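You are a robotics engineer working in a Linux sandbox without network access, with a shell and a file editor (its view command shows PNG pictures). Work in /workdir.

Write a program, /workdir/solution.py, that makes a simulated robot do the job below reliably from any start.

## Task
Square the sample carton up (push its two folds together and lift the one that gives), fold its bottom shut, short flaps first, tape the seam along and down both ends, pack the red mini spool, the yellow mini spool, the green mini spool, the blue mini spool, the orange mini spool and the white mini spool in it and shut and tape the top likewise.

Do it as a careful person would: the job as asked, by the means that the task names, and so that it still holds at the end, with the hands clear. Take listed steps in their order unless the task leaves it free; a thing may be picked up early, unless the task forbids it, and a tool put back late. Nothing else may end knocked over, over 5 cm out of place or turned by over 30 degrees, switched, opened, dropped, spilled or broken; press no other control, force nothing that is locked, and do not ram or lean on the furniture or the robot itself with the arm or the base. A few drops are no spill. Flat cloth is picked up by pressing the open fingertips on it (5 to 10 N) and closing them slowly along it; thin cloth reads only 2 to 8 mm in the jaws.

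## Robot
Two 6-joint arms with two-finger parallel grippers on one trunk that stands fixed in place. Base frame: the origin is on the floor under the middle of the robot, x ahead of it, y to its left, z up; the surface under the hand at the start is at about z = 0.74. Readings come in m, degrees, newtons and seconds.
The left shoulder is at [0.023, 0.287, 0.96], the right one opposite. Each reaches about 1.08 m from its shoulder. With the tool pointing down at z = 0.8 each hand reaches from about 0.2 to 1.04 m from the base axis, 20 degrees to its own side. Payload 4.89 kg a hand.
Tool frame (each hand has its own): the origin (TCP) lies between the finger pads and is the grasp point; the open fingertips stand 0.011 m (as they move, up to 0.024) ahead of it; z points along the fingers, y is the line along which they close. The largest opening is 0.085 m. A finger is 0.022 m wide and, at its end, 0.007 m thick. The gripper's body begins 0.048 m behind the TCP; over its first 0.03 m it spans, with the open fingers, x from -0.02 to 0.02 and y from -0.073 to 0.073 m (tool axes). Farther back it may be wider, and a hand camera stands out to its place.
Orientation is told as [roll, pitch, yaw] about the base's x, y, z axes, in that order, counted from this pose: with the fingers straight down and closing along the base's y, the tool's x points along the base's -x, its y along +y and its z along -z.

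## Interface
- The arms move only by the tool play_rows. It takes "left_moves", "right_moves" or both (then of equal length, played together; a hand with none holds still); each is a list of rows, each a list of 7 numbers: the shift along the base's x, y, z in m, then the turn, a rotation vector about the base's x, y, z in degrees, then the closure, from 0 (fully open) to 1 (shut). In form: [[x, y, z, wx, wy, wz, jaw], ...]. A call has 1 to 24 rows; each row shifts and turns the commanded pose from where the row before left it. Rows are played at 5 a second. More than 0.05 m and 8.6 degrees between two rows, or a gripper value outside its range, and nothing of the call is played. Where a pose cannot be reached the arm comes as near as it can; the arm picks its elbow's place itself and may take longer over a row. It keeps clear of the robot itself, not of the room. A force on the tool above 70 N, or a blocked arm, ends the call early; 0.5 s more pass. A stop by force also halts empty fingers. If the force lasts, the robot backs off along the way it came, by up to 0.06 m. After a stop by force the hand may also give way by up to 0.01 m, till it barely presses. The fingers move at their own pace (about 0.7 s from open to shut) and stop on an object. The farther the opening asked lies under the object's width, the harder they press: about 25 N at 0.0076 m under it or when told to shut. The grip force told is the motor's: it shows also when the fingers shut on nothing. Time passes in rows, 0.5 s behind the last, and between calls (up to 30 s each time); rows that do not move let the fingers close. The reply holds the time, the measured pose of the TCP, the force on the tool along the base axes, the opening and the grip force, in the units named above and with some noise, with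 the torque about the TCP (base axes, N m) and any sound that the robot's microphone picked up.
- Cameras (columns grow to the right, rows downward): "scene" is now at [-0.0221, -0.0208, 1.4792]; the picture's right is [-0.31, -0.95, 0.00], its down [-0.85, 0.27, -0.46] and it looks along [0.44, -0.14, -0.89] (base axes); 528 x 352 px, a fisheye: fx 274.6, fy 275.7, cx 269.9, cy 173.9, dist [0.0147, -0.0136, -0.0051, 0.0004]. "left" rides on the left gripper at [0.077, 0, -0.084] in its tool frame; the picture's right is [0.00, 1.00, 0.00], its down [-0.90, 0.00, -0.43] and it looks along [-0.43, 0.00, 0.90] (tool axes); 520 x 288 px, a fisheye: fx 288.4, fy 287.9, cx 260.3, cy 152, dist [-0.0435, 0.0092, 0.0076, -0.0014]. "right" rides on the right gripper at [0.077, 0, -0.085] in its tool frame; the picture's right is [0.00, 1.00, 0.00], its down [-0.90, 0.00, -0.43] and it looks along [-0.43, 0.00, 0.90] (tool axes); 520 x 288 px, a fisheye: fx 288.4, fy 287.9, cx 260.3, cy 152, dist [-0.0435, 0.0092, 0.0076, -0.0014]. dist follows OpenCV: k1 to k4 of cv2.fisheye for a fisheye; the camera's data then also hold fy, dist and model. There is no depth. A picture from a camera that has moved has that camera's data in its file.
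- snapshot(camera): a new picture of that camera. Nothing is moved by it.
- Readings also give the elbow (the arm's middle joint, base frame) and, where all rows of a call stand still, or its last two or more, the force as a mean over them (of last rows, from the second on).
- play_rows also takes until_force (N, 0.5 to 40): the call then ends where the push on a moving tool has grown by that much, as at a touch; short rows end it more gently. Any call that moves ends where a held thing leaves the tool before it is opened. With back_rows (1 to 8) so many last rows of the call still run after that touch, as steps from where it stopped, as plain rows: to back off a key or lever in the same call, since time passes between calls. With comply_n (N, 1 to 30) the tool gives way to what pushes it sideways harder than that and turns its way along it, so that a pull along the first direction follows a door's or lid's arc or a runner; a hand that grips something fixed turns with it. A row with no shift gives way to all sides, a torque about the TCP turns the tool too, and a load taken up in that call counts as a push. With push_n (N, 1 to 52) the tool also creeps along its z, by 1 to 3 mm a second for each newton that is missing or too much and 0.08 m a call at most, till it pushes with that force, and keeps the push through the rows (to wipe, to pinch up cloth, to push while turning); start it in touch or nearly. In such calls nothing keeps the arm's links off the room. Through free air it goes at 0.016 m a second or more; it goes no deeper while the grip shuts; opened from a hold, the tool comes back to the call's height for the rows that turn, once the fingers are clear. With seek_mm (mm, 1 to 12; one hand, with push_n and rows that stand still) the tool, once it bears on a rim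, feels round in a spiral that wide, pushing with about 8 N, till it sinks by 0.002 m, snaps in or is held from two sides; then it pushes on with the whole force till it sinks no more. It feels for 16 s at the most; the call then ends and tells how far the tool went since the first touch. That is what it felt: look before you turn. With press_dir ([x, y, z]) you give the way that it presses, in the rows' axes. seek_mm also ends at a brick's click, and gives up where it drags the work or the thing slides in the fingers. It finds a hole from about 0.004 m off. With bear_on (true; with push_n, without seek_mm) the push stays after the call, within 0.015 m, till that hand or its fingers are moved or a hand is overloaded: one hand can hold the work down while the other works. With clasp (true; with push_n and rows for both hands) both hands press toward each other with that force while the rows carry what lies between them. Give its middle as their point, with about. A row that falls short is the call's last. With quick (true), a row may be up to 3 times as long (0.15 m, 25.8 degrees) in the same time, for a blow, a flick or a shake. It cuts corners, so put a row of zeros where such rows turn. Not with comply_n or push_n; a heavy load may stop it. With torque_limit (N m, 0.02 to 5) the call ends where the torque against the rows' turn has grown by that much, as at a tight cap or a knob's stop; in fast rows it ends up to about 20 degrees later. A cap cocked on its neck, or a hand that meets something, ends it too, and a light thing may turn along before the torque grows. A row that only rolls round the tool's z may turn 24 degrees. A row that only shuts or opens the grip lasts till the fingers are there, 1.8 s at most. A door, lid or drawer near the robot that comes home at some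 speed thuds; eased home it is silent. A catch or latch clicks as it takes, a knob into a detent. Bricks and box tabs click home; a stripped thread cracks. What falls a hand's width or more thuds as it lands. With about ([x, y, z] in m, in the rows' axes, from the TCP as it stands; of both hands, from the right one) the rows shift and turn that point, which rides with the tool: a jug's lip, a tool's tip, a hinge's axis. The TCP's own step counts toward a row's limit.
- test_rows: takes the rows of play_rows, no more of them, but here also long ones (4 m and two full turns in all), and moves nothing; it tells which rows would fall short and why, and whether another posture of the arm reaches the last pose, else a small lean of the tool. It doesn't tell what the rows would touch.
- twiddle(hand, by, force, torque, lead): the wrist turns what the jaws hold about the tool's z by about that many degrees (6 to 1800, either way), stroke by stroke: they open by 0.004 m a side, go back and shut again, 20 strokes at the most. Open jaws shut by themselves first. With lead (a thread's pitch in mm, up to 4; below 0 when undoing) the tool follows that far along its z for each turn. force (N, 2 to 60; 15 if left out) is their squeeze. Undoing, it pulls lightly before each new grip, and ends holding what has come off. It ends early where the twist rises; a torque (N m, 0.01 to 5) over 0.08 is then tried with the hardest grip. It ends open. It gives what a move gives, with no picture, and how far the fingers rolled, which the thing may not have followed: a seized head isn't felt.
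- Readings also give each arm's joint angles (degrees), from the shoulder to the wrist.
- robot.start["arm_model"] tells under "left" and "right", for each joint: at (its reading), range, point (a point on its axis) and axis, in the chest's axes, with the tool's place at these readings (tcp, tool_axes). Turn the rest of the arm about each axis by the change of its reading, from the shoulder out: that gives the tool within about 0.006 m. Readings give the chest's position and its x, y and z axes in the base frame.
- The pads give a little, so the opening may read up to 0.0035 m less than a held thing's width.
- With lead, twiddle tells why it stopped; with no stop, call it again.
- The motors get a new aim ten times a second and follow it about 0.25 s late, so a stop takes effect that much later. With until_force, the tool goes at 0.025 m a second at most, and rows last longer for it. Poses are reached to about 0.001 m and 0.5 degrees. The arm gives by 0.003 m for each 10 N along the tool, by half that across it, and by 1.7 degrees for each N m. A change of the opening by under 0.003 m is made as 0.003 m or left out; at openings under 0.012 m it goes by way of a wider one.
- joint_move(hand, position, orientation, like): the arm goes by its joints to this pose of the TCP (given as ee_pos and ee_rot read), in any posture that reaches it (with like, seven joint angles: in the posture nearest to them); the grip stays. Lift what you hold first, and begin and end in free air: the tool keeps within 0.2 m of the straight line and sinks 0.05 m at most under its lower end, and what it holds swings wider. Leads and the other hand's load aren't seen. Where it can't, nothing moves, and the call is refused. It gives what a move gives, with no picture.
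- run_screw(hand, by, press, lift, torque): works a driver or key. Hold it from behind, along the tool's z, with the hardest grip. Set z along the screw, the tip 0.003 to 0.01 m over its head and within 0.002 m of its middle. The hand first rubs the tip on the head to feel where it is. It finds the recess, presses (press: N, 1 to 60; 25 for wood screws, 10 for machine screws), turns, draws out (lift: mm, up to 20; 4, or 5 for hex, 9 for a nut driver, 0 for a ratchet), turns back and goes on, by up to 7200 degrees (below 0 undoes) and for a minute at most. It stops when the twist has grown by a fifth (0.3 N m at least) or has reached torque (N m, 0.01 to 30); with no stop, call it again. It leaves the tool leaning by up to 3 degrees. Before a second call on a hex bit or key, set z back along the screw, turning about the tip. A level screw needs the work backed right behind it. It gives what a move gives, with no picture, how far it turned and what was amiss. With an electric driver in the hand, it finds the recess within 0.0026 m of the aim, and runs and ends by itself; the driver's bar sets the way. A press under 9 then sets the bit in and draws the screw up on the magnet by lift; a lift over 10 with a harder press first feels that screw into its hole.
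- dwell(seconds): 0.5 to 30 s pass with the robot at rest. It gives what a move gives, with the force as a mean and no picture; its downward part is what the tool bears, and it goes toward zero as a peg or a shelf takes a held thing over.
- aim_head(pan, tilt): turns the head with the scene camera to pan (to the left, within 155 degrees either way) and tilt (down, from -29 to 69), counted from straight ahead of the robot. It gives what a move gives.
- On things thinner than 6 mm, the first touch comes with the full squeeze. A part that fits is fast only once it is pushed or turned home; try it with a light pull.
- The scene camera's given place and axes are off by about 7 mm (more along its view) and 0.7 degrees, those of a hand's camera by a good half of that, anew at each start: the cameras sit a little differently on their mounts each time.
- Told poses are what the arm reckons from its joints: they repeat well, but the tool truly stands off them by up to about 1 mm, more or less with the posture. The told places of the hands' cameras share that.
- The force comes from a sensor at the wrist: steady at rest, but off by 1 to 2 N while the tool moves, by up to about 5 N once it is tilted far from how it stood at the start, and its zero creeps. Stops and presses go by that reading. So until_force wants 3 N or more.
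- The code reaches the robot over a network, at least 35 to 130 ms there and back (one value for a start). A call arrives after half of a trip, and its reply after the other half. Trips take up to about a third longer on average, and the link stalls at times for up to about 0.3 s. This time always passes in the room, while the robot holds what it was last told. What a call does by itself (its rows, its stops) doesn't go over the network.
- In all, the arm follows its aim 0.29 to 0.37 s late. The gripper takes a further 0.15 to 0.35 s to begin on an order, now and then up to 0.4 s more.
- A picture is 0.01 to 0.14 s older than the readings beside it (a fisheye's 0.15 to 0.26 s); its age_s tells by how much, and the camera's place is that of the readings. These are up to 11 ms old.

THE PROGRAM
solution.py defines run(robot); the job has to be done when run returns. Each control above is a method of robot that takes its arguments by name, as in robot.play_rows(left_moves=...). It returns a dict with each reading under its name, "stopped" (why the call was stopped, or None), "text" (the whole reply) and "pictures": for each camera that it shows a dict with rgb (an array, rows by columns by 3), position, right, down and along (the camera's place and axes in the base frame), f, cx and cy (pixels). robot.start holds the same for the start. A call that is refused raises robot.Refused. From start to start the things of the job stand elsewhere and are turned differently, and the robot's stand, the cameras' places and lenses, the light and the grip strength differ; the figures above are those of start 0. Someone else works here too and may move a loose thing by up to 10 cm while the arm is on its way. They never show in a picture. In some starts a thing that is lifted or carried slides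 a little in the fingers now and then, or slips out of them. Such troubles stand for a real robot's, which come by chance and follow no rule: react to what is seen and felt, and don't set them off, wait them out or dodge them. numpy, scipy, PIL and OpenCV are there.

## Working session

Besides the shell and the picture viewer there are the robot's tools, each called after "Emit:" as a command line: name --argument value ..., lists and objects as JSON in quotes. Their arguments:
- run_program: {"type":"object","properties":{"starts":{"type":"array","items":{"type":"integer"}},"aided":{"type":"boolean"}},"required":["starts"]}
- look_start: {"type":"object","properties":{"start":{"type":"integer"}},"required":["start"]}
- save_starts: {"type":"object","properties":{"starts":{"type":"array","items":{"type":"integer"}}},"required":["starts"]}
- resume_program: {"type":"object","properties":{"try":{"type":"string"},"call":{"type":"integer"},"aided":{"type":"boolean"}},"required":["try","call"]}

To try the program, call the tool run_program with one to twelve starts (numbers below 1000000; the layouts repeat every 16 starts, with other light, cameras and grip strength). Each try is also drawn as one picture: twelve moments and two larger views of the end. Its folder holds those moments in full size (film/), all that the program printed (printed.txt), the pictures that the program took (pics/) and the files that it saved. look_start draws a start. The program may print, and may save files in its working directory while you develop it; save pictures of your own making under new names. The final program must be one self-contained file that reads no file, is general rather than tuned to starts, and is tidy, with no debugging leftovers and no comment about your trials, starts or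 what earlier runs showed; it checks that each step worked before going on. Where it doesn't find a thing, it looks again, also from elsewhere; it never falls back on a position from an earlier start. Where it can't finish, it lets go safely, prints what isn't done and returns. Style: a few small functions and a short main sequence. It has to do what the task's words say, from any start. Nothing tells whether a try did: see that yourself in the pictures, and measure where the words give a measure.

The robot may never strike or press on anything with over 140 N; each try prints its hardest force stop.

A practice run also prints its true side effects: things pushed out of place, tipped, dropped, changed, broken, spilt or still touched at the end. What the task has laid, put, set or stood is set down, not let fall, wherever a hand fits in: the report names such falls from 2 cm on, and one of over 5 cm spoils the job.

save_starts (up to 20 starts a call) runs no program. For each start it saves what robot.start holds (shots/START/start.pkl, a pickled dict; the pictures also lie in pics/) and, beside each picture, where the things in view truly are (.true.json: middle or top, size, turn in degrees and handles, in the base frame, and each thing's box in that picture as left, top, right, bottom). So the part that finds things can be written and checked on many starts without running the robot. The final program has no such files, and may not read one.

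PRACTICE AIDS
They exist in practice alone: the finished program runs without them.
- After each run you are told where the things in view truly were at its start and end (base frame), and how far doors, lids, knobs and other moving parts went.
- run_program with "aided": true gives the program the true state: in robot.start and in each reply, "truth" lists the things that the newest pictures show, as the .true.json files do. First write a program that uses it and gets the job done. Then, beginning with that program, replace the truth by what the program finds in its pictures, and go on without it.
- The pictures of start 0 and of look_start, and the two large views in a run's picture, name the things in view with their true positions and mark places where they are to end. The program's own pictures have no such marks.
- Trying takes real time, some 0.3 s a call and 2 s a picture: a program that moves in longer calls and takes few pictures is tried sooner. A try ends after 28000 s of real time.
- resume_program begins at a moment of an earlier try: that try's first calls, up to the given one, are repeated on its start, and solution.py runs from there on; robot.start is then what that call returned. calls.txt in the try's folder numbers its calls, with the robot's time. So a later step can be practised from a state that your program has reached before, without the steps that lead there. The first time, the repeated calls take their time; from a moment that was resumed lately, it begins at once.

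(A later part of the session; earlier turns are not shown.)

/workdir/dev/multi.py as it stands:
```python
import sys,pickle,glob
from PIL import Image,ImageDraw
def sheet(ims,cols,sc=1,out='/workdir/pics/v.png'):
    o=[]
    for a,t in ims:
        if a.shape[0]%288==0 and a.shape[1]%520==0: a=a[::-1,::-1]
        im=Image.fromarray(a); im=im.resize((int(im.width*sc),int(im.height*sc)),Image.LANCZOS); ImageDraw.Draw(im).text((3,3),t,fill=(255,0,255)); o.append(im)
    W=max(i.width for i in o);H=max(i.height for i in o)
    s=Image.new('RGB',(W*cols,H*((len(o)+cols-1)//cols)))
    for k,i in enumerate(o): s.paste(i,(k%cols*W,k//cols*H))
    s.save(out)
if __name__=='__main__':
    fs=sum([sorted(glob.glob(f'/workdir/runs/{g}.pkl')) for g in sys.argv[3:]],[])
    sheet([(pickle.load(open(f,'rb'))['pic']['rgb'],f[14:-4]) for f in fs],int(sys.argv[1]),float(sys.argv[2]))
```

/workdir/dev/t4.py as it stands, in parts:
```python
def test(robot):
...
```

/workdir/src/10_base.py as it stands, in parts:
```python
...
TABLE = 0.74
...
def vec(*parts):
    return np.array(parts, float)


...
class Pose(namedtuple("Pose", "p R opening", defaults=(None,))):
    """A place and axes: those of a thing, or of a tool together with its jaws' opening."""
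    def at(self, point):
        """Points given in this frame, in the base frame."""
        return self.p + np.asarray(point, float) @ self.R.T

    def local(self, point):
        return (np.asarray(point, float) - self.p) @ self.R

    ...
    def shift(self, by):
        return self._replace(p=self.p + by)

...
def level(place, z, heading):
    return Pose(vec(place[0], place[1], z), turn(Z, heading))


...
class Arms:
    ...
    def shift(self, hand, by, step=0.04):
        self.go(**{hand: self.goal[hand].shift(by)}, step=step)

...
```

Emit:
run_program --starts '[20,21,22,23,24,25,26,27,28,29,30,31]' --aided true

```text
start 20: the program ran to its end; ended at 58 s after 31 calls; force stops 0; side effects: none; picture: runs/040_start20/film.png
truly, at the start (base frame, m): sample carton middle [0.675, -0.165, 0.742], turned -90.0 degrees; mini spool middle [0.729, 0.193, 0.759], turned 178.0 degrees; sample carton inside top [0.63, -0.165, 0.828], turned -90.0 degrees; mini spool middle [0.643, 0.21, 0.759], turned 109.0 degrees; mini spool middle [0.68, 0.03, 0.759], turned -90.0 degrees; mini spool middle [0.553, 0.123, 0.759], turned -73.0 degrees; mini spool middle [0.852, -0.004, 0.759], turned 62.0 degrees; mini spool middle [0.812, 0.164, 0.759], turned 75.0 degrees; sample carton back bottom flap middle [0.581, -0.335, 0.752], turned to 0.0 degrees (shut 90.0, open 0.0); sample carton back wall middle [0.675, -0.335, 0.752], turned to 178.0 degrees (shut 90.0, open 0.0); sample carton back top flap middle [0.769, -0.335, 0.752], turned to 0.0 degrees (shut 90.0, open 0.0); sample carton front bottom flap middle [0.581, -0.165, 0.742], turned to 0.0 degrees (shut 90.0, open 0.0); sample carton left bottom flap middle [0.585, -0.13,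 0.749], turned to 0.0 degrees (shut 90.0, open 0.0); sample carton left wall middle [0.675, -0.13, 0.749], turned to 2.0 degrees (shut 90.0, open 0.0); sample carton front top flap middle [0.769, -0.165, 0.742], turned to 0.0 degrees (shut 90.0, open 0.0); sample carton left top flap middle [0.765, -0.13, 0.749], turned to 0.0 degrees (shut 90.0, open 0.0)
truly, at the end (base frame, m): sample carton middle [0.675, -0.165, 0.742], turned -90.0 degrees; mini spool middle [0.729, 0.193, 0.759], turned 178.0 degrees; mini spool middle [0.643, 0.21, 0.759], turned 109.0 degrees; mini spool middle [0.68, 0.03, 0.759], turned -90.0 degrees; mini spool middle [0.553, 0.123, 0.759], turned -73.0 degrees; mini spool middle [0.852, -0.004, 0.759], turned 62.0 degrees; mini spool middle [0.812, 0.164, 0.759], turned 75.0 degrees
truly, parts that move: sample carton back bottom flap turns from 90 (shut) to 0 (open) degrees: 0 at the start, 0 to 0 on the way, 0 at the end; sample carton back wall turns from 90 (shut) to 0 (open) degrees: 178 at the start, 178 to 178 on the way, 178 at the end; sample carton back top flap turns from 90 (shut) to 0 (open) degrees: 0 at the start, 0 to 0 on the way, 0 at the end; sample carton front bottom flap turns from 90 (shut) to 0 (open) degrees: 0 at the start, 0 to 0 on the way, 0 at the end; sample carton left bottom flap turns from 90 (shut) to 0 (open) degrees: 0 at the start, 0 to 0 on the way, 0 at the end; sample carton left wall turns from 90 (shut) to 0 (open) degrees: 2 at the start, 2 to 2 on the way, 2 at the end; sample carton front top flap turns from 90 (shut) to 0 (open) degrees: 0 at the start, 0 to 0 on the way, 0 at the end; sample carton left top flap turns from 90 (shut) to 0 (open) degrees: 0 at the start, 0 to 0 on the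 way, 0 at the end

start 21: the program ran to its end; ended at 55 s after 31 calls; force stops 0; side effects: none; picture: runs/040_start21/film.png
truly, at the start (base frame, m): sample carton middle [0.706, -0.094, 0.742], turned -122.0 degrees; mini spool middle [0.668, 0.34, 0.759], turned 159.0 degrees; sample carton inside top [0.668, -0.071, 0.828], turned -122.0 degrees; mini spool middle [0.62, 0.213, 0.759], turned 60.0 degrees; mini spool middle [0.535, 0.026, 0.759], turned 92.0 degrees; mini spool middle [0.573, 0.12, 0.759], turned 180.0 degrees; mini spool middle [0.76, 0.13, 0.759], turned -64.0 degrees; mini spool middle [0.756, 0.321, 0.759], turned 179.0 degrees; sample carton back bottom flap middle [0.537, -0.19, 0.752], turned to 0.0 degrees (shut 90.0, open 0.0); sample carton front bottom flap middle [0.626, -0.045, 0.742], turned to 0.0 degrees (shut 90.0, open 0.0); sample carton left bottom flap middle [0.648, -0.017, 0.749], turned to 0.0 degrees (shut 90.0, open 0.0); sample carton right bottom flap middle [0.522, -0.222, 0.745], turned to -0.0 degrees (shut 90.0, open 0.0); sample carton back wall middle [0.617, -0.239, 0.752], turned to 178.0 degrees (shut 90.0, open 0.0); sample carton left wall middle [0.725, -0.065, 0.749], turned to 2.0 degrees (shut 90.0, open 0.0); sample carton back top flap middle [0.697, -0.288, 0.752], turned to 0.0 degrees (shut 90.0, open 0.0); sample carton front top flap middle [0.786, -0.144, 0.742], turned to 0.0 degrees (shut 90.0, open 0.0)
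truly, at the end (base frame, m): sample carton middle [0.706, -0.094, 0.742], turned -122.0 degrees; mini spool middle [0.668, 0.34, 0.759], turned 159.0 degrees; mini spool middle [0.62, 0.213, 0.759], turned 60.0 degrees; mini spool middle [0.76, 0.13, 0.759], turned -64.0 degrees; mini spool middle [0.756, 0.321, 0.759], turned 179.0 degrees
truly, parts that move: sample carton back bottom flap turns from 90 (shut) to 0 (open) degrees: 0 at the start, 0 to 0 on the way, 0 at the end; sample carton front bottom flap turns from 90 (shut) to 0 (open) degrees: 0 at the start, 0 to 0 on the way, 0 at the end; sample carton left bottom flap turns from 90 (shut) to 0 (open) degrees: 0 at the start, 0 to 0 on the way, 0 at the end; sample carton right bottom flap turns from 90 (shut) to 0 (open) degrees: -0 at the start, -0 to -0 on the way, -0 at the end; sample carton back wall turns from 90 (shut) to 0 (open) degrees: 178 at the start, 178 to 178 on the way, 178 at the end; sample carton left wall turns from 90 (shut) to 0 (open) degrees: 2 at the start, 2 to 2 on the way, 2 at the end; sample carton back top flap turns from 90 (shut) to 0 (open) degrees: 0 at the start, 0 to 0 on the way, 0 at the end; sample carton front top flap turns from 90 (shut) to 0 (open) degrees: 0 at the start, 0 to 0 on the way, 0 at the end

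start 22: the program ran to its end; ended at 12 s after 9 calls; force stops 0; side effects: none; picture: runs/040_start22/film.png
truly, at the start (base frame, m): mini spool middle [0.868, 0.221, 0.759], turned -89.0 degrees; sample carton inside top [0.829, -0.064, 0.828], turned -98.0 degrees; mini spool middle [0.721, 0.219, 0.759], turned 152.0 degrees; mini spool middle [0.696, 0.335, 0.759], turned -169.0 degrees; mini spool middle [0.85, 0.351, 0.759], turned -51.0 degrees; mini spool middle [0.828, 0.137, 0.759], turned 147.0 degrees; mini spool middle [0.936, 0.131, 0.759], turned 153.0 degrees; sample carton back bottom flap middle [0.756, -0.225, 0.752], turned to 0.0 degrees (shut 90.0, open 0.0); sample carton right bottom flap middle [0.755, -0.26, 0.745], turned to -0.0 degrees (shut 90.0, open 0.0); sample carton back wall middle [0.849, -0.238, 0.752], turned to 178.0 degrees (shut 90.0, open 0.0); sample carton front bottom flap middle [0.78, -0.057, 0.742], turned to 0.0 degrees (shut 90.0, open 0.0); sample carton left bottom flap middle [0.789, -0.022, 0.749], turned to 0.0 degrees (shut 90.0, open 0.0); sample carton back top flap middle [0.942, -0.251, 0.752], turned to 0.0 degrees (shut 90.0, open 0.0); red tape gun middle [0.792, -0.487, 0.769], turned -4.0 degrees; sample carton left wall middle [0.878, -0.035, 0.749], turned to 2.0 degrees (shut 90.0, open 0.0); sample carton front top flap middle [0.966, -0.083, 0.742], turned to 0.0 degrees (shut 90.0, open 0.0)
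truly, at the end (base frame, m): mini spool middle [0.868, 0.221, 0.759], turned -89.0 degrees; sample carton inside top [0.829, -0.064, 0.828], turned -98.0 degrees; mini spool middle [0.721, 0.219, 0.759], turned 152.0 degrees; mini spool middle [0.696, 0.335, 0.759], turned -169.0 degrees; mini spool middle [0.85, 0.351, 0.759], turned -51.0 degrees; mini spool middle [0.828, 0.137, 0.759], turned 147.0 degrees; mini spool middle [0.936, 0.131, 0.759], turned 153.0 degrees; red tape gun middle [0.792, -0.487, 0.769], turned -4.0 degrees
truly, parts that move: sample carton back bottom flap turns from 90 (shut) to 0 (open) degrees: 0 at the start, 0 to 0 on the way, 0 at the end; sample carton right bottom flap turns from 90 (shut) to 0 (open) degrees: -0 at the start, -0 to -0 on the way, -0 at the end; sample carton back wall turns from 90 (shut) to 0 (open) degrees: 178 at the start, 178 to 178 on the way, 178 at the end; sample carton front bottom flap turns from 90 (shut) to 0 (open) degrees: 0 at the start, 0 to 0 on the way, 0 at the end; sample carton left bottom flap turns from 90 (shut) to 0 (open) degrees: 0 at the start, 0 to 0 on the way, 0 at the end; sample carton back top flap turns from 90 (shut) to 0 (open) degrees: 0 at the start, 0 to 0 on the way, 0 at the end; sample carton left wall turns from 90 (shut) to 0 (open) degrees: 2 at the start, 2 to 2 on the way, 2 at the end; sample carton front top flap turns from 90 (shut) to 0 (open) degrees: 0 at the start, 0 to 0 on the way, 0 at the end
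EXC

start 23: the program ran to its end; ended at 52 s after 27 calls; force stops 0; side effects: none; picture: runs/040_start23/film.png
truly, at the start (base frame, m): mini spool middle [0.931, 0.107, 0.759], turned -167.0 degrees; sample carton inside top [0.78, -0.165, 0.828], turned -90.0 degrees; mini spool middle [0.693, 0.148, 0.759], turned -39.0 degrees; mini spool middle [1.014, 0.006, 0.759], turned -145.0 degrees; mini spool middle [1.018, 0.143, 0.759], turned -116.0 degrees; mini spool middle [0.883, 0.016, 0.759], turned 12.0 degrees; mini spool middle [0.826, 0.098, 0.759], turned 131.0 degrees; sample carton front bottom flap middle [0.731, -0.165, 0.742], turned to 0.0 degrees (shut 90.0, open 0.0); sample carton left bottom flap middle [0.735, -0.13, 0.749], turned to 0.0 degrees (shut 90.0, open 0.0); sample carton back bottom flap middle [0.731, -0.335, 0.752], turned to 0.0 degrees (shut 90.0, open 0.0); sample carton right bottom flap middle [0.735, -0.37, 0.745], turned to -0.0 degrees (shut 90.0, open 0.0); sample carton left wall middle [0.825, -0.13, 0.749], turned to 2.0 degrees (shut 90.0, open 0.0); sample carton back wall middle [0.825, -0.335, 0.752], turned to 178.0 degrees (shut 90.0, open 0.0)
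truly, at the end (base frame, m): sample carton middle [0.825, -0.165, 0.742], turned -90.0 degrees; mini spool middle [0.931, 0.107, 0.759], turned -167.0 degrees; sample carton inside top [0.78, -0.165, 0.828], turned -90.0 degrees; mini spool middle [0.693, 0.148, 0.759], turned -39.0 degrees; mini spool middle [1.014, 0.006, 0.759], turned -145.0 degrees; mini spool middle [1.018, 0.143, 0.759], turned -116.0 degrees; mini spool middle [0.883, 0.016, 0.759], turned 12.0 degrees; mini spool middle [0.826, 0.098, 0.759], turned 131.0 degrees
truly, parts that move: sample carton front bottom flap turns from 90 (shut) to 0 (open) degrees: 0 at the start, 0 to 0 on the way, 0 at the end; sample carton left bottom flap turns from 90 (shut) to 0 (open) degrees: 0 at the start, 0 to 0 on the way, 0 at the end; sample carton back bottom flap turns from 90 (shut) to 0 (open) degrees: 0 at the start, 0 to 0 on the way, 0 at the end; sample carton right bottom flap turns from 90 (shut) to 0 (open) degrees: -0 at the start, -0 to -0 on the way, -0 at the end; sample carton left wall turns from 90 (shut) to 0 (open) degrees: 2 at the start, 2 to 2 on the way, 2 at the end; sample carton back wall turns from 90 (shut) to 0 (open) degrees: 178 at the start, 178 to 178 on the way, 178 at the end; sample carton back top flap turns from 90 (shut) to 0 (open) degrees: 0 at the start, 0 to 0 on the way, 0 at the end; sample carton front top flap turns from 90 (shut) to 0 (open) degrees: 0 at the start, 0 to 0 on the way, 0 at the end

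start 24: the program ran to its end; ended at 53 s after 29 calls; force stops 0; side effects: none; picture: runs/040_start24/film.png
truly, at the start (base frame, m): sample carton middle [0.725, -0.215, 0.742], turned -90.0 degrees; mini spool middle [0.602, 0.102, 0.759], turned 5.0 degrees; sample carton inside top [0.68, -0.215, 0.828], turned -90.0 degrees; mini spool middle [0.677, 0.169, 0.759], turned 82.0 degrees; mini spool middle [0.834, 0.042, 0.759], turned -109.0 degrees; mini spool middle [0.819, 0.137, 0.759], turned 52.0 degrees; mini spool middle [0.919, -0.021, 0.759], turned -143.0 degrees; mini spool middle [0.903, 0.124, 0.759], turned -7.0 degrees; sample carton left bottom flap middle [0.635, -0.18, 0.749], turned to 0.0 degrees (shut 90.0, open 0.0); sample carton front bottom flap middle [0.631, -0.215, 0.742], turned to 0.0 degrees (shut 90.0, open 0.0); sample carton back bottom flap middle [0.631, -0.385, 0.752], turned to 0.0 degrees (shut 90.0, open 0.0); sample carton left wall middle [0.725, -0.18, 0.749], turned to 2.0 degrees (shut 90.0, open 0.0); sample carton back wall middle [0.725, -0.385, 0.752], turned to 178.0 degrees (shut 90.0, open 0.0); sample carton left top flap middle [0.815, -0.18, 0.749], turned to 0.0 degrees (shut 90.0, open 0.0); sample carton front top flap middle [0.819, -0.215, 0.742], turned to 0.0 degrees (shut 90.0, open 0.0); sample carton back top flap middle [0.819, -0.385, 0.752], turned to 0.0 degrees (shut 90.0, open 0.0)
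truly, at the end (base frame, m): mini spool middle [0.834, 0.042, 0.759], turned -109.0 degrees; mini spool middle [0.819, 0.137, 0.759], turned 52.0 degrees; mini spool middle [0.919, -0.021, 0.759], turned -143.0 degrees; mini spool middle [0.903, 0.124, 0.759], turned -7.0 degrees
truly, parts that move: sample carton left bottom flap turns from 90 (shut) to 0 (open) degrees: 0 at the start, 0 to 0 on the way, 0 at the end; sample carton front bottom flap turns from 90 (shut) to 0 (open) degrees: 0 at the start, 0 to 0 on the way, 0 at the end; sample carton back bottom flap turns from 90 (shut) to 0 (open) degrees: 0 at the start, 0 to 0 on the way, 0 at the end; sample carton left wall turns from 90 (shut) to 0 (open) degrees: 2 at the start, 2 to 2 on the way, 2 at the end; sample carton back wall turns from 90 (shut) to 0 (open) degrees: 178 at the start, 178 to 178 on the way, 178 at the end; sample carton left top flap turns from 90 (shut) to 0 (open) degrees: 0 at the start, 0 to 0 on the way, 0 at the end; sample carton front top flap turns from 90 (shut) to 0 (open) degrees: 0 at the start, 0 to 0 on the way, 0 at the end; sample carton back top flap turns from 90 (shut) to 0 (open) degrees: 0 at the start, 0 to 0 on the way, 0 at the end

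start 25: the program ran to its end; ended at 56 s after 31 calls; force stops 0; side effects: none; picture: runs/040_start25/film.png
truly, at the start (base frame, m): sample carton middle [0.794, -0.257, 0.742], turned -76.0 degrees; mini spool middle [0.704, 0.05, 0.759], turned 18.0 degrees; sample carton inside top [0.751, -0.267, 0.828], turned -76.0 degrees; mini spool middle [0.68, 0.139, 0.759], turned -102.0 degrees; mini spool middle [0.914, 0.033, 0.759], turned 73.0 degrees; mini spool middle [0.929, 0.141, 0.759], turned -68.0 degrees; mini spool middle [0.768, -0.04, 0.759], turned -142.0 degrees; mini spool middle [0.815, 0.055, 0.759], turned 60.0 degrees; sample carton left bottom flap middle [0.698, -0.244, 0.749], turned to 0.0 degrees (shut 90.0, open 0.0); sample carton front bottom flap middle [0.703, -0.279, 0.742], turned to 0.0 degrees (shut 90.0, open 0.0); sample carton left wall middle [0.785, -0.223, 0.749], turned to 2.0 degrees (shut 90.0, open 0.0); sample carton back bottom flap middle [0.743, -0.444, 0.752], turned to 0.0 degrees (shut 90.0, open 0.0); sample carton back wall middle [0.835, -0.422, 0.752], turned to 178.0 degrees (shut 90.0, open 0.0); sample carton left top flap middle [0.873, -0.201, 0.749], turned to 0.0 degrees (shut 90.0, open 0.0)
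truly, at the end (base frame, m): sample carton middle [0.794, -0.257, 0.742], turned -76.0 degrees; mini spool middle [0.704, 0.05, 0.759], turned 18.0 degrees; sample carton inside top [0.751, -0.267, 0.828], turned -76.0 degrees; mini spool middle [0.68, 0.139, 0.759], turned -102.0 degrees; mini spool middle [0.914, 0.033, 0.759], turned 73.0 degrees; mini spool middle [0.929, 0.141, 0.759], turned -68.0 degrees; mini spool middle [0.768, -0.04, 0.759], turned -142.0 degrees; mini spool middle [0.815, 0.055, 0.759], turned 60.0 degrees
truly, parts that move: sample carton left bottom flap turns from 90 (shut) to 0 (open) degrees: 0 at the start, 0 to 0 on the way, 0 at the end; sample carton front bottom flap turns from 90 (shut) to 0 (open) degrees: 0 at the start, 0 to 0 on the way, 0 at the end; sample carton left wall turns from 90 (shut) to 0 (open) degrees: 2 at the start, 2 to 2 on the way, 2 at the end; sample carton back bottom flap turns from 90 (shut) to 0 (open) degrees: 0 at the start, 0 to 0 on the way, 0 at the end; sample carton back wall turns from 90 (shut) to 0 (open) degrees: 178 at the start, 178 to 178 on the way, 178 at the end; sample carton left top flap turns from 90 (shut) to 0 (open) degrees: 0 at the start, 0 to 0 on the way, 0 at the end; sample carton back top flap turns from 90 (shut) to 0 (open) degrees: 0 at the start, 0 to 0 on the way, 0 at the end; sample carton front top flap turns from 90 (shut) to 0 (open) degrees: 0 at the start, 0 to 0 on the way, 0 at the end

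start 26: the program ran to its end; ended at 58 s after 31 calls; force stops 0; side effects: none; picture: runs/040_start26/film.png
truly, at the start (base frame, m): sample carton middle [0.72, -0.08, 0.742], turned -84.0 degrees; mini spool middle [0.547, 0.117, 0.759], turned 57.0 degrees; sample carton inside top [0.675, -0.084, 0.828], turned -84.0 degrees; mini spool middle [0.864, 0.261, 0.759], turned -122.0 degrees; mini spool middle [0.676, 0.1, 0.759], turned 169.0 degrees; mini spool middle [0.751, 0.13, 0.759], turned 172.0 degrees; mini spool middle [0.838, 0.116, 0.759], turned -176.0 degrees; mini spool middle [0.66, 0.29, 0.759], turned -160.0 degrees; sample carton back bottom flap middle [0.645, -0.259, 0.752], turned to 0.0 degrees (shut 90.0, open 0.0); sample carton front bottom flap middle [0.626, -0.09, 0.742], turned to 0.0 degrees (shut 90.0, open 0.0); sample carton left bottom flap middle [0.626, -0.054, 0.749], turned to 0.0 degrees (shut 90.0, open 0.0); sample carton back wall middle [0.738, -0.248, 0.752], turned to 178.0 degrees (shut 90.0, open 0.0); sample carton left wall middle [0.716, -0.045, 0.749], turned to 2.0 degrees (shut 90.0, open 0.0); sample carton back top flap middle [0.831, -0.238, 0.752], turned to 0.0 degrees (shut 90.0, open 0.0); sample carton front top flap middle [0.813, -0.069, 0.742], turned to 0.0 degrees (shut 90.0, open 0.0); sample carton left top flap middle [0.805, -0.035, 0.749], turned to 0.0 degrees (shut 90.0, open 0.0)
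truly, at the end (base frame, m): sample carton middle [0.72, -0.08, 0.742], turned -84.0 degrees; mini spool middle [0.547, 0.117, 0.759], turned 57.0 degrees; mini spool middle [0.864, 0.261, 0.759], turned -122.0 degrees; mini spool middle [0.676, 0.1, 0.759], turned 169.0 degrees; mini spool middle [0.751, 0.13, 0.759], turned 172.0 degrees; mini spool middle [0.838, 0.116, 0.759], turned -176.0 degrees; mini spool middle [0.66, 0.29, 0.759], turned -160.0 degrees
truly, parts that move: sample carton back bottom flap turns from 90 (shut) to 0 (open) degrees: 0 at the start, 0 to 0 on the way, 0 at the end; sample carton front bottom flap turns from 90 (shut) to 0 (open) degrees: 0 at the start, 0 to 0 on the way, 0 at the end; sample carton left bottom flap turns from 90 (shut) to 0 (open) degrees: 0 at the start, 0 to 0 on the way, 0 at the end; sample carton back wall turns from 90 (shut) to 0 (open) degrees: 178 at the start, 178 to 178 on the way, 178 at the end; sample carton left wall turns from 90 (shut) to 0 (open) degrees: 2 at the start, 2 to 2 on the way, 2 at the end; sample carton back top flap turns from 90 (shut) to 0 (open) degrees: 0 at the start, 0 to 0 on the way, 0 at the end; sample carton front top flap turns from 90 (shut) to 0 (open) degrees: 0 at the start, 0 to 0 on the way, 0 at the end; sample carton left top flap turns from 90 (shut) to 0 (open) degrees: 0 at the start, 0 to 0 on the way, 0 at the end

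start 27: the program ran to its end; ended at 58 s after 31 calls; force stops 0; side effects: none; picture: runs/040_start27/film.png
truly, at the start (base frame, m): mini spool middle [0.704, -0.062, 0.759], turned -114.0 degrees; sample carton inside top [0.817, -0.17, 0.828], turned -116.0 degrees; mini spool middle [0.771, 0.199, 0.759], turned -158.0 degrees; mini spool middle [0.947, 0.162, 0.759], turned -32.0 degrees; mini spool middle [0.734, 0.059, 0.759], turned 171.0 degrees; mini spool middle [0.919, -0.002, 0.759], turned -12.0 degrees; mini spool middle [0.832, 0.071, 0.759], turned -87.0 degrees; sample carton back bottom flap middle [0.698, -0.3, 0.752], turned to 0.0 degrees (shut 90.0, open 0.0); sample carton right bottom flap middle [0.685, -0.333, 0.745], turned to -0.0 degrees (shut 90.0, open 0.0); sample carton front bottom flap middle [0.773, -0.148, 0.742], turned to 0.0 degrees (shut 90.0, open 0.0); sample carton left bottom flap middle [0.792, -0.118, 0.749], turned to 0.0 degrees (shut 90.0, open 0.0); sample carton back wall middle [0.782, -0.342, 0.752], turned to 178.0 degrees (shut 90.0, open 0.0)
truly, at the end (base frame, m): sample carton middle [0.857, -0.19, 0.742], turned -116.0 degrees; mini spool middle [0.704, -0.062, 0.759], turned -114.0 degrees; mini spool middle [0.771, 0.199, 0.759], turned -158.0 degrees; mini spool middle [0.947, 0.162, 0.759], turned -32.0 degrees; mini spool middle [0.734, 0.059, 0.759], turned 171.0 degrees; mini spool middle [0.919, -0.002, 0.759], turned -12.0 degrees; mini spool middle [0.832, 0.071, 0.759], turned -87.0 degrees
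truly, parts that move: sample carton back bottom flap turns from 90 (shut) to 0 (open) degrees: 0 at the start, 0 to 0 on the way, 0 at the end; sample carton right bottom flap turns from 90 (shut) to 0 (open) degrees: -0 at the start, -0 to -0 on the way, -0 at the end; sample carton front bottom flap turns from 90 (shut) to 0 (open) degrees: 0 at the start, 0 to 0 on the way, 0 at the end; sample carton left bottom flap turns from 90 (shut) to 0 (open) degrees: 0 at the start, 0 to 0 on the way, 0 at the end; sample carton back wall turns from 90 (shut) to 0 (open) degrees: 178 at the start, 178 to 178 on the way, 178 at the end; sample carton back top flap turns from 90 (shut) to 0 (open) degrees: 0 at the start, 0 to 0 on the way, 0 at the end; sample carton left wall turns from 90 (shut) to 0 (open) degrees: 2 at the start, 2 to 2 on the way, 2 at the end; sample carton front top flap turns from 90 (shut) to 0 (open) degrees: 0 at the start, 0 to 0 on the way, 0 at the end

start 28: the program ran to its end; ended at 56 s after 31 calls; force stops 0; side effects: none; picture: runs/040_start28/film.png
truly, at the start (base frame, m): sample carton middle [0.811, -0.193, 0.742], turned -112.0 degrees; mini spool middle [0.821, 0.121, 0.759], turned 25.0 degrees; sample carton inside top [0.77, -0.176, 0.828], turned -112.0 degrees; mini spool middle [0.639, 0.073, 0.759], turned 154.0 degrees; mini spool middle [0.757, 0.015, 0.759], turned -53.0 degrees; mini spool middle [0.751, 0.212, 0.759], turned 14.0 degrees; mini spool middle [0.862, 0.004, 0.759], turned -66.0 degrees; mini spool middle [0.848, 0.223, 0.759], turned -180.0 degrees; sample carton back bottom flap middle [0.66, -0.315, 0.752], turned to 0.0 degrees (shut 90.0, open 0.0); sample carton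 right bottom flap middle [0.651, -0.349, 0.745], turned to -0.0 degrees (shut 90.0, open 0.0); sample carton front bottom flap middle [0.724, -0.157, 0.742], turned to 0.0 degrees (shut 90.0, open 0.0); sample carton left bottom flap middle [0.741, -0.126, 0.749], turned to 0.0 degrees (shut 90.0, open 0.0); sample carton back wall middle [0.747, -0.35, 0.752], turned to 178.0 degrees (shut 90.0, open 0.0); sample carton left wall middle [0.825, -0.16, 0.749], turned to 2.0 degrees (shut 90.0, open 0.0); sample carton back top flap middle [0.834, -0.385, 0.752], turned to 0.0 degrees (shut 90.0, open 0.0); sample carton front top flap middle [0.898, -0.228, 0.742], turned to 0.0 degrees (shut 90.0, open 0.0)
truly, at the end (base frame, m): sample carton middle [0.811, -0.193, 0.742], turned -112.0 degrees; mini spool middle [0.821, 0.121, 0.759], turned 25.0 degrees; mini spool middle [0.757, 0.015, 0.759], turned -53.0 degrees; mini spool middle [0.751, 0.212, 0.759], turned 14.0 degrees; mini spool middle [0.862, 0.004, 0.759], turned -66.0 degrees; mini spool middle [0.848, 0.223, 0.759], turned -180.0 degrees
truly, parts that move: sample carton back bottom flap turns from 90 (shut) to 0 (open) degrees: 0 at the start, 0 to 0 on the way, 0 at the end; sample carton right bottom flap turns from 90 (shut) to 0 (open) degrees: -0 at the start, -0 to -0 on the way, -0 at the end; sample carton front bottom flap turns from 90 (shut) to 0 (open) degrees: 0 at the start, 0 to 0 on the way, 0 at the end; sample carton left bottom flap turns from 90 (shut) to 0 (open) degrees: 0 at the start, 0 to 0 on the way, 0 at the end; sample carton back wall turns from 90 (shut) to 0 (open) degrees: 178 at the start, 178 to 178 on the way, 178 at the end; sample carton left wall turns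 from 90 (shut) to 0 (open) degrees: 2 at the start, 2 to 2 on the way, 2 at the end; sample carton back top flap turns from 90 (shut) to 0 (open) degrees: 0 at the start, 0 to 0 on the way, 0 at the end; sample carton front top flap turns from 90 (shut) to 0 (open) degrees: 0 at the start, 0 to 0 on the way, 0 at the end

start 29: the program ran to its end; ended at 54 s after 31 calls; force stops 0; side effects: none; picture: runs/040_start29/film.png
truly, at the start (base frame, m): sample carton middle [0.728, -0.187, 0.742], turned -82.0 degrees; mini spool middle [0.712, 0.269, 0.759], turned -101.0 degrees; sample carton inside top [0.684, -0.193, 0.828], turned -82.0 degrees; mini spool middle [0.646, 0.018, 0.759], turned -133.0 degrees; mini spool middle [0.746, 0.056, 0.759], turned -79.0 degrees; mini spool middle [0.799, 0.185, 0.759], turned 144.0 degrees; mini spool middle [0.832, 0.019, 0.759], turned 27.0 degrees; mini spool middle [0.92, 0.147, 0.759], turned 59.0 degrees; sample carton left bottom flap middle [0.635, -0.165, 0.749], turned to 0.0 degrees (shut 90.0, open 0.0); sample carton front bottom flap middle [0.636, -0.2, 0.742], turned to 0.0 degrees (shut 90.0, open 0.0); sample carton left wall middle [0.724, -0.152, 0.749], turned to 2.0 degrees (shut 90.0, open 0.0); sample carton back bottom flap middle [0.659, -0.368, 0.752], turned to 0.0 degrees (shut 90.0, open 0.0); sample carton back wall middle [0.752, -0.355, 0.752], turned to 178.0 degrees (shut 90.0, open 0.0); sample carton left top flap middle [0.813, -0.14, 0.749], turned to 0.0 degrees (shut 90.0, open 0.0); sample carton front top flap middle [0.821, -0.174, 0.742], turned to 0.0 degrees (shut 90.0, open 0.0)
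truly, at the end (base frame, m): mini spool middle [0.712, 0.269, 0.759], turned -101.0 degrees; mini spool middle [0.746, 0.056, 0.759], turned -79.0 degrees; mini spool middle [0.799, 0.185, 0.759], turned 144.0 degrees; mini spool middle [0.832, 0.019, 0.759], turned 27.0 degrees; mini spool middle [0.92, 0.147, 0.759], turned 59.0 degrees
truly, parts that move: sample carton left bottom flap turns from 90 (shut) to 0 (open) degrees: 0 at the start, 0 to 0 on the way, 0 at the end; sample carton front bottom flap turns from 90 (shut) to 0 (open) degrees: 0 at the start, 0 to 0 on the way, 0 at the end; sample carton left wall turns from 90 (shut) to 0 (open) degrees: 2 at the start, 2 to 2 on the way, 2 at the end; sample carton back bottom flap turns from 90 (shut) to 0 (open) degrees: 0 at the start, 0 to 0 on the way, 0 at the end; sample carton back wall turns from 90 (shut) to 0 (open) degrees: 178 at the start, 178 to 178 on the way, 178 at the end; sample carton left top flap turns from 90 (shut) to 0 (open) degrees: 0 at the start, 0 to 0 on the way, 0 at the end; sample carton front top flap turns from 90 (shut) to 0 (open) degrees: 0 at the start, 0 to 0 on the way, 0 at the end; sample carton back top flap turns from 90 (shut) to 0 (open) degrees: 0 at the start, 0 to 0 on the way, 0 at the end

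start 30: the program ran to its end; ended at 54 s after 29 calls; force stops 0; side effects: none; picture: runs/040_start30/film.png
truly, at the start (base frame, m): sample carton middle [0.825, -0.115, 0.742], turned -90.0 degrees; mini spool middle [0.696, 0.059, 0.759], turned 140.0 degrees; sample carton inside top [0.78, -0.115, 0.828], turned -90.0 degrees; mini spool middle [0.677, 0.216, 0.759], turned 155.0 degrees; mini spool middle [0.787, 0.271, 0.759], turned 60.0 degrees; mini spool middle [0.831, 0.064, 0.759], turned 135.0 degrees; mini spool middle [0.765, 0.166, 0.759], turned 10.0 degrees; mini spool middle [1.019, 0.18, 0.759], turned -14.0 degrees; sample carton front bottom flap middle [0.731, -0.115, 0.742], turned to 0.0 degrees (shut 90.0, open 0.0); sample carton left bottom flap middle [0.735, -0.08, 0.749], turned to 0.0 degrees (shut 90.0, open 0.0); sample carton back bottom flap middle [0.731, -0.285, 0.752], turned to 0.0 degrees (shut 90.0, open 0.0); sample carton left wall middle [0.825, -0.08, 0.749], turned to 2.0 degrees (shut 90.0, open 0.0); sample carton back wall middle [0.825, -0.285, 0.752], turned to 178.0 degrees (shut 90.0, open 0.0); sample carton left top flap middle [0.915, -0.08, 0.749], turned to 0.0 degrees (shut 90.0, open 0.0)
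truly, at the end (base frame, m): sample carton middle [0.825, -0.115, 0.742], turned -90.0 degrees; mini spool middle [0.696, 0.059, 0.759], turned 140.0 degrees; mini spool middle [0.677, 0.216, 0.759], turned 155.0 degrees; mini spool middle [0.787, 0.271, 0.759], turned 60.0 degrees; mini spool middle [0.831, 0.064, 0.759], turned 135.0 degrees; mini spool middle [0.765, 0.166, 0.759], turned 10.0 degrees; mini spool middle [1.019, 0.18, 0.759], turned -14.0 degrees
truly, parts that move: sample carton front bottom flap turns from 90 (shut) to 0 (open) degrees: 0 at the start, 0 to 0 on the way, 0 at the end; sample carton left bottom flap turns from 90 (shut) to 0 (open) degrees: 0 at the start, 0 to 0 on the way, 0 at the end; sample carton back bottom flap turns from 90 (shut) to 0 (open) degrees: 0 at the start, 0 to 0 on the way, 0 at the end; sample carton left wall turns from 90 (shut) to 0 (open) degrees: 2 at the start, 2 to 2 on the way, 2 at the end; sample carton back wall turns from 90 (shut) to 0 (open) degrees: 178 at the start, 178 to 178 on the way, 178 at the end; sample carton left top flap turns from 90 (shut) to 0 (open) degrees: 0 at the start, 0 to 0 on the way, 0 at the end; sample carton right bottom flap turns from 90 (shut) to 0 (open) degrees: -0 at the start, -0 to -0 on the way, -0 at the end; sample carton back top flap turns from 90 (shut) to 0 (open) degrees: 0 at the start, 0 to 0 on the way, 0 at the end

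start 31: the program ran to its end; ended at 56 s after 31 calls; force stops 0; side effects: none; picture: runs/040_start31/film.png
truly, at the start (base frame, m): sample carton middle [0.714, -0.151, 0.742], turned -89.0 degrees; mini spool middle [0.555, 0.032, 0.759], turned 9.0 degrees; sample carton inside top [0.669, -0.151, 0.828], turned -89.0 degrees; mini spool middle [0.578, 0.217, 0.759], turned -21.0 degrees; mini spool middle [0.803, 0.199, 0.759], turned 164.0 degrees; mini spool middle [0.703, 0.112, 0.759], turned 0.0 degrees; mini spool middle [0.673, 0.236, 0.759], turned 49.0 degrees; mini spool middle [0.783, 0.04, 0.759], turned 13.0 degrees; sample carton left bottom flap middle [0.623, -0.117, 0.749], turned to 0.0 degrees (shut 90.0, open 0.0); sample carton front bottom flap middle [0.62, -0.152, 0.742], turned to 0.0 degrees (shut 90.0, open 0.0); sample carton back bottom flap middle [0.622, -0.322, 0.752], turned to 0.0 degrees (shut 90.0, open 0.0); sample carton left wall middle [0.713, -0.115, 0.749], turned to 2.0 degrees (shut 90.0, open 0.0); sample carton back wall middle [0.716, -0.32, 0.752], turned to 178.0 degrees (shut 90.0, open 0.0); sample carton left top flap middle [0.803, -0.114, 0.749], turned to 0.0 degrees (shut 90.0, open 0.0); sample carton front top flap middle [0.807, -0.149, 0.742], turned to 0.0 degrees (shut 90.0, open 0.0)
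truly, at the end (base frame, m): sample carton middle [0.714, -0.151, 0.742], turned -89.0 degrees; mini spool middle [0.555, 0.032, 0.759], turned 9.0 degrees; sample carton inside top [0.669, -0.151, 0.828], turned -89.0 degrees; mini spool middle [0.803, 0.199, 0.759], turned 164.0 degrees; mini spool middle [0.703, 0.112, 0.759], turned 0.0 degrees; mini spool middle [0.783, 0.04, 0.759], turned 13.0 degrees
truly, parts that move: sample carton left bottom flap turns from 90 (shut) to 0 (open) degrees: 0 at the start, 0 to 0 on the way, 0 at the end; sample carton front bottom flap turns from 90 (shut) to 0 (open) degrees: 0 at the start, 0 to 0 on the way, 0 at the end; sample carton back bottom flap turns from 90 (shut) to 0 (open) degrees: 0 at the start, 0 to 0 on the way, 0 at the end; sample carton left wall turns from 90 (shut) to 0 (open) degrees: 2 at the start, 2 to 2 on the way, 2 at the end; sample carton back wall turns from 90 (shut) to 0 (open) degrees: 178 at the start, 178 to 178 on the way, 178 at the end; sample carton left top flap turns from 90 (shut) to 0 (open) degrees: 0 at the start, 0 to 0 on the way, 0 at the end; sample carton front top flap turns from 90 (shut) to 0 (open) degrees: 0 at the start, 0 to 0 on the way, 0 at the end; sample carton back top flap turns from 90 (shut) to 0 (open) degrees: 0 at the start, 0 to 0 on the way, 0 at the end
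```

```bash
cd /workdir; python3 dev/multi.py 4 .8 '*start2?/p011*' '*start3?/p011*'
```

```text
(no output)
```

View /workdir/pics/v.png

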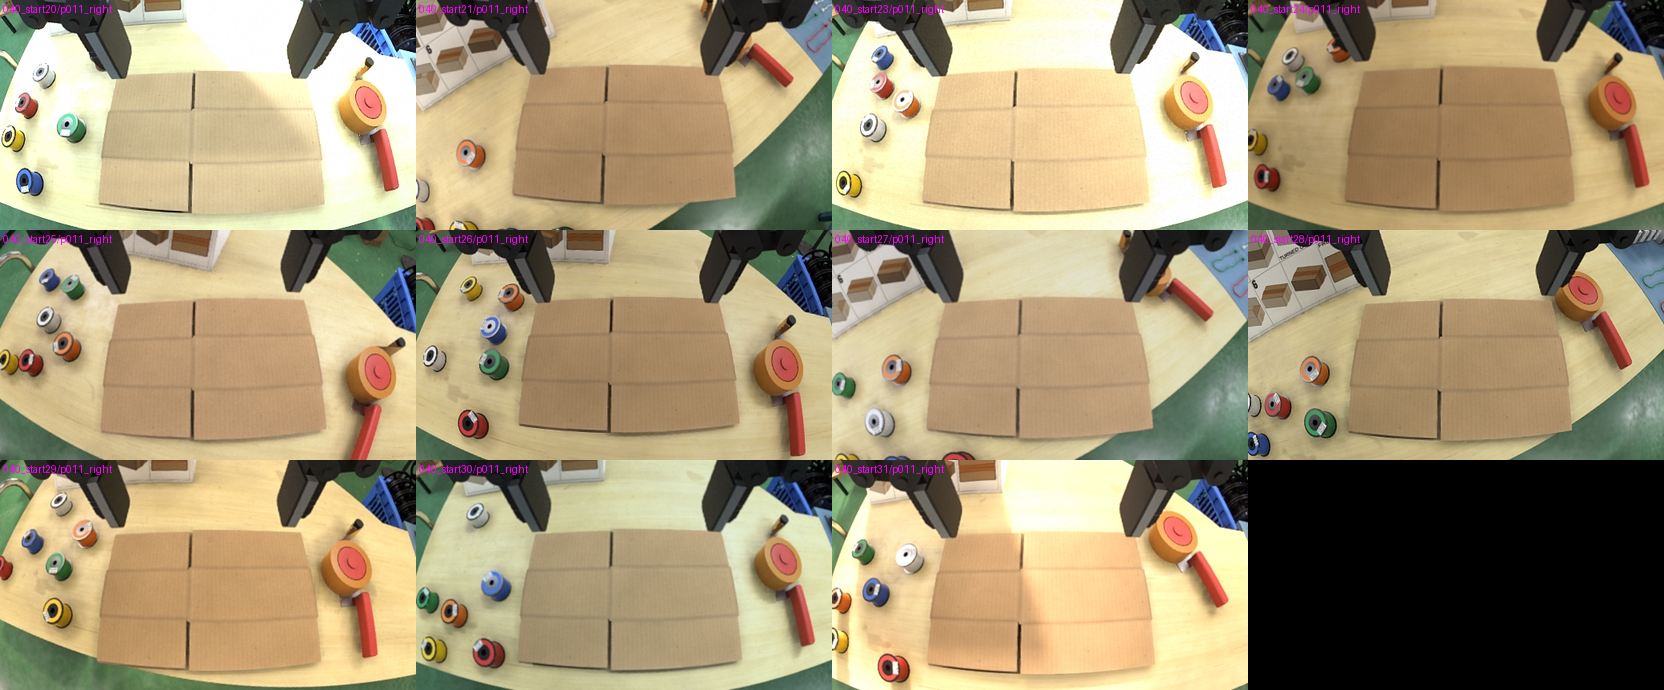

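```bash
cd /workdir
cat > dev/data.py <<'E'
import glob,pickle,numpy as np,re,sys
sys.path.insert(0,'/workdir/dev')
exec(''.join(open(f).read() for f in sorted(glob.glob('/workdir/src/*.py'))))
from multi import sheet
np.set_printoptions(precision=4,suppress=True,linewidth=200)
DIRS={int(d.split('start')[1]):d for d in sorted(glob.glob('/workdir/runs/039_*')+glob.glob('/workdir/runs/040_*'))}
def load(s,n): return [pickle.load(open(f,'rb')) for f in sorted(glob.glob(f'{DIRS[s]}/{n}.pkl'))]
def layout(s):
    import json
    T={};S=[]
    for t in [json.load(open(f))['things'] for f in glob.glob(f'/workdir/shots/{s%16}/pics/*.true.json')]+[d['truth'] for d in load(s,'[LRSGC]*')]:
        for x in t:
            T[x['name']]=x
            if x['name']=='mini spool' and all(np.linalg.norm(vec(*x['centre'])-q)>.02 for q in S): S.append(vec(*x['centre']))
    c=T['sample carton back wall']; flat=level(c['centre'],TABLE,np.degrees(np.arctan2(-c['axis'][1],-c['axis'][0]))); flat=flat.shift(flat.R[:,1]*.17)
    if 'sample carton' in T:
        f=vec(*T['sample carton']['centre']); d=f-vec(*c['centre']); flat=level(f,TABLE,np.degrees(np.arctan2(d[1],d[0]))-90)
    g=T['red tape gun']; gun=level(g['handles'][0],.769,g['yaw'])
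    return dict(flat=tuple(flat),gun=tuple(gun),spools=np.array(S),leaflet=T.get('carton leaflet'),names=set(T))
try: LAY=pickle.load(open('/workdir/dev/lay.pk','rb'))
except Exception: LAY={s:layout(s) for s in DIRS}; pickle.dump(LAY,open('/workdir/dev/lay.pk','wb'))
for L in LAY.values(): L['flat']=Pose(*L['flat']); L['gun']=Pose(*L['gun'])
E
cat > /tmp/a.py <<'E'
exec(open('/workdir/dev/data.py').read())
import os; os.chdir('/tmp'); import k as K
print(set.union(*[L['names'] for L in LAY.values()])-{n for L in LAY.values() for n in L['names'] if 'sample' in n})
for s,L in LAY.items():
    f,g=L['flat'],L['gun']; print(s%16,f.p[:2],round(f.heading),'gun',g.p[:2],round(g.heading),'roll',f.local(g.at((.13,.027,0)))[:2].round(3),'butt',f.local(g.at((-.06,0,0)))[:2].round(3),L['leaflet'] and (L['leaflet']['centre'][:2],L['leaflet']['yaw']))
print(LAY[16]['leaflet']); d=load(16,'C1')[0]; print({k:v for k,v in d['pic'].items() if k!='rgb'})
ims=[(load(s,n)[0]['pic']['rgb'][170:288,100:220].repeat(3,0).repeat(3,1),str(s)) for s,n in((16,'C1'),(20,'C1'),(24,'G'),(23,'R2'))]
sheet(ims,4)
E
python3 /tmp/a.py
```

```text
Traceback (most recent call last):
  File "<string>", line 20, in <module>
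FileNotFoundError: [Errno 2] No such file or directory: '/workdir/dev/lay.pk'

During handling of the above exception, another exception occurred:

Traceback (most recent call last):
  File "/tmp/a.py", line 1, in <module>
    exec(open('/workdir/dev/data.py').read())
    ~~~~^^^^^^^^^^^^^^^^^^^^^^^^^^^^^^^^^^^^^
  File "<string>", line 21, in <module>
  File "<string>", line 15, in layout
KeyError: 'sample carton back wall'
```

View /workdir/pics/v.png

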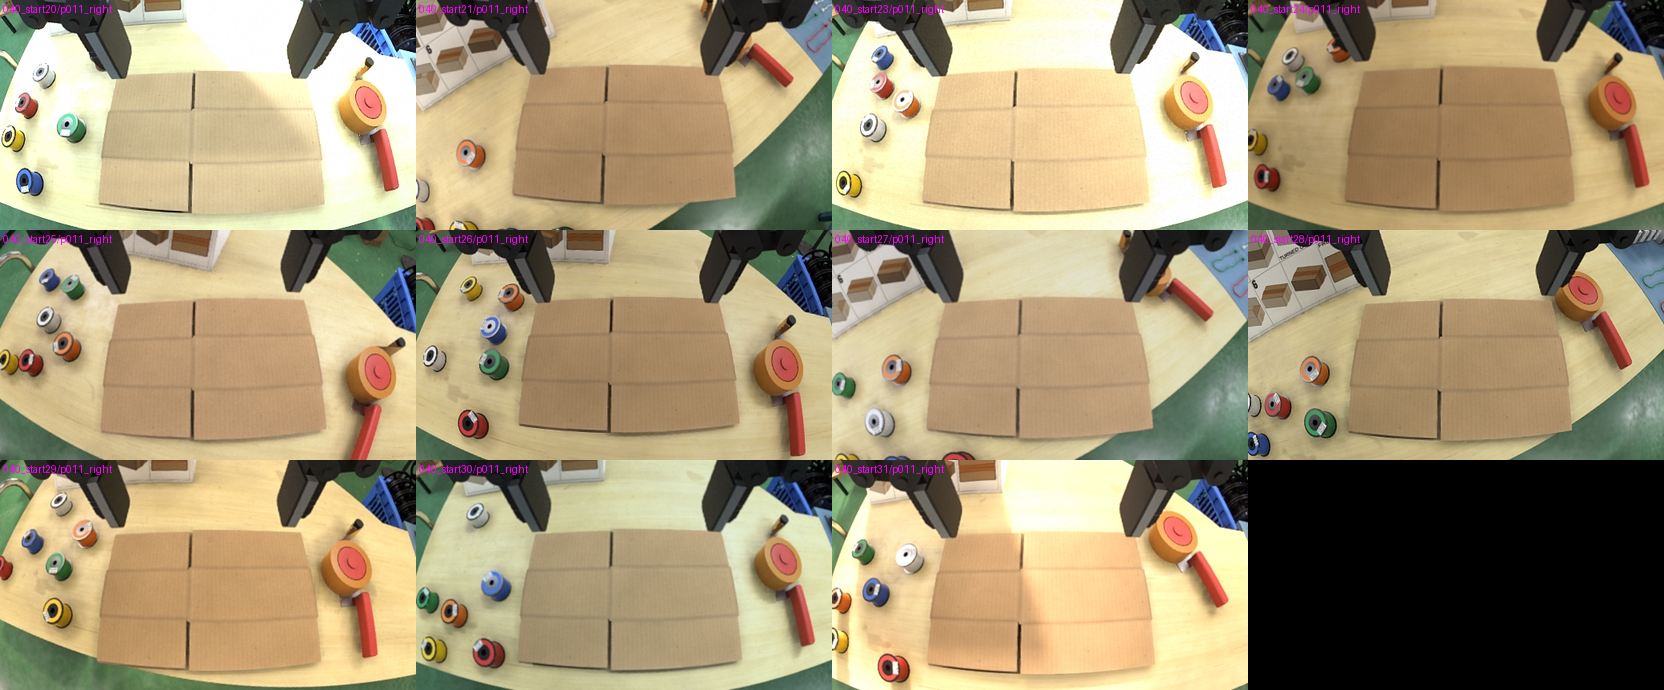

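```bash
cd /workdir && rm -f pics/v.png && python3 - <<'E'
s=open('dev/data.py').read()
a=s.index("    c=T['sample carton back wall']"); b=s.index("    g=T['red tape gun']")
s=s[:a]+'''    M={'':(0,0),' back wall':(0,-.17),' left wall':(0,.035),' back bottom flap':(-.0937,-.17),' back top flap':(.0937,-.17),' front bottom flap':(-.0937,0),' front top flap':(.0937,0),' left bottom flap':(-.09,.035),' left top flap':(.09,.035),' right bottom flap':(-.09,-.205)}
    A=np.array([complex(*v) for k,v in M.items() if 'sample carton'+k in T]); B=np.array([complex(*T['sample carton'+k]['centre'][:2]) for k in M if 'sample carton'+k in T])
    h=np.angle(np.sum((B-B.mean())*np.conj(A-A.mean()))); o=B.mean()-A.mean()*np.exp(1j*h); flat=level((o.real,o.imag),TABLE,np.degrees(h))
'''+s[b:]
open('dev/data.py','w').write(s)
E
python3 /tmp/a.py
```

```text
{'carton leaflet', 'red tape gun', 'mini spool'}
0 [ 0.8633 -0.3116] -10 gun [ 0.821 -0.746] 18 roll [ 0.138 -0.349] butt [-0.016 -0.463] ([1.19, -0.087], -85.0)
1 [ 0.7714 -0.1408] 10 gun [ 0.747 -0.496] -4 roll [ 0.048 -0.351] butt [-0.143 -0.331] ([1.149, 0.116], -105.0)
2 [ 0.8499 -0.1921] -31 gun [ 0.68  -0.646] 10 roll [ 0.168 -0.371] butt [ 0.042 -0.516] None
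3 [ 0.6609 -0.1624] 1 gun [ 0.596 -0.626] 16 roll [ 0.045 -0.403] butt [-0.131 -0.478] ([1.062, 0.095], -89.0)
4 [ 0.675 -0.165] 0 gun [ 0.597 -0.613] 5 roll [ 0.049 -0.41 ] butt [-0.138 -0.453] ([1.064, 0.02], -90.0)
5 [ 0.7062 -0.0944] -32 gun [ 0.598 -0.545] 12 roll [ 0.22  -0.331] butt [ 0.101 -0.482] ([1.05, 0.058], -92.0)
6 [ 0.873  -0.0698] -8 gun [ 0.698 -0.498] -4 roll [ 0.015 -0.412] butt [-0.172 -0.453] None
7 [ 0.825 -0.165] 0 gun [ 0.747 -0.613] 5 roll [ 0.049 -0.41 ] butt [-0.138 -0.453] ([1.214, 0.02], -90.0)
8 [ 0.725 -0.215] 0 gun [ 0.647 -0.663] 5 roll [ 0.049 -0.41 ] butt [-0.138 -0.453] ([1.114, -0.03], -90.0)
9 [ 0.7939 -0.2566] 14 gun [ 0.711 -0.651] -16 roll [-0.049 -0.404] butt [-0.227 -0.333] ([1.146, -0.088], -96.0)
10 [ 0.7195 -0.0795] 6 gun [ 0.597 -0.513] 5 roll [-0.038 -0.393] butt [-0.229 -0.416] ([1.064, 0.12], -90.0)
11 [ 0.8572 -0.1899] -26 gun [ 0.772 -0.654] 17 roll [ 0.206 -0.344] butt [ 0.087 -0.495] ([1.208, 0.0], -90.0)
12 [ 0.8112 -0.1926] -22 gun [ 0.679 -0.593] -4 roll [ 0.143 -0.355] butt [-0.029 -0.439] ([1.133, 0.032], -89.0)
13 [ 0.7286 -0.187 ] 8 gun [ 0.695 -0.592] 7 roll [ 0.042 -0.372] butt [-0.149 -0.396] ([1.1, 0.022], -86.0)
14 [ 0.825 -0.115] 0 gun [ 0.747 -0.563] 5 roll [ 0.049 -0.41 ] butt [-0.138 -0.453] ([1.214, 0.07], -90.0)
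15 [ 0.7135 -0.1505] 1 gun [ 0.732 -0.603] 24 roll [ 0.12  -0.377] butt [-0.044 -0.476] ([1.07, 0.067], -91.0)
{'name': 'carton leaflet', 'centre': [1.19, -0.087, 0.873], 'size': [0.42, 0.193, 0.265], 'yaw': -85.0, 'tilt': 0, 'foot_top_z': [0.74, 1.005]}
{'position': array([0.5795, 0.078 , 0.9098]), 'right': array([0.1101, 0.9939, 0.0004]), 'down': array([ 0.7584, -0.0842,  0.6462]), 'along': array([ 0.6424, -0.0708, -0.7631]), 'f': 288.4, 'cx': 260.3, 'cy': 152.0, 'fy': 287.9, 'dist': array([-0.0435,  0.0092,  0.0076, -0.0014]), 'model': 'fisheye', 'age_s': 0.215}
```

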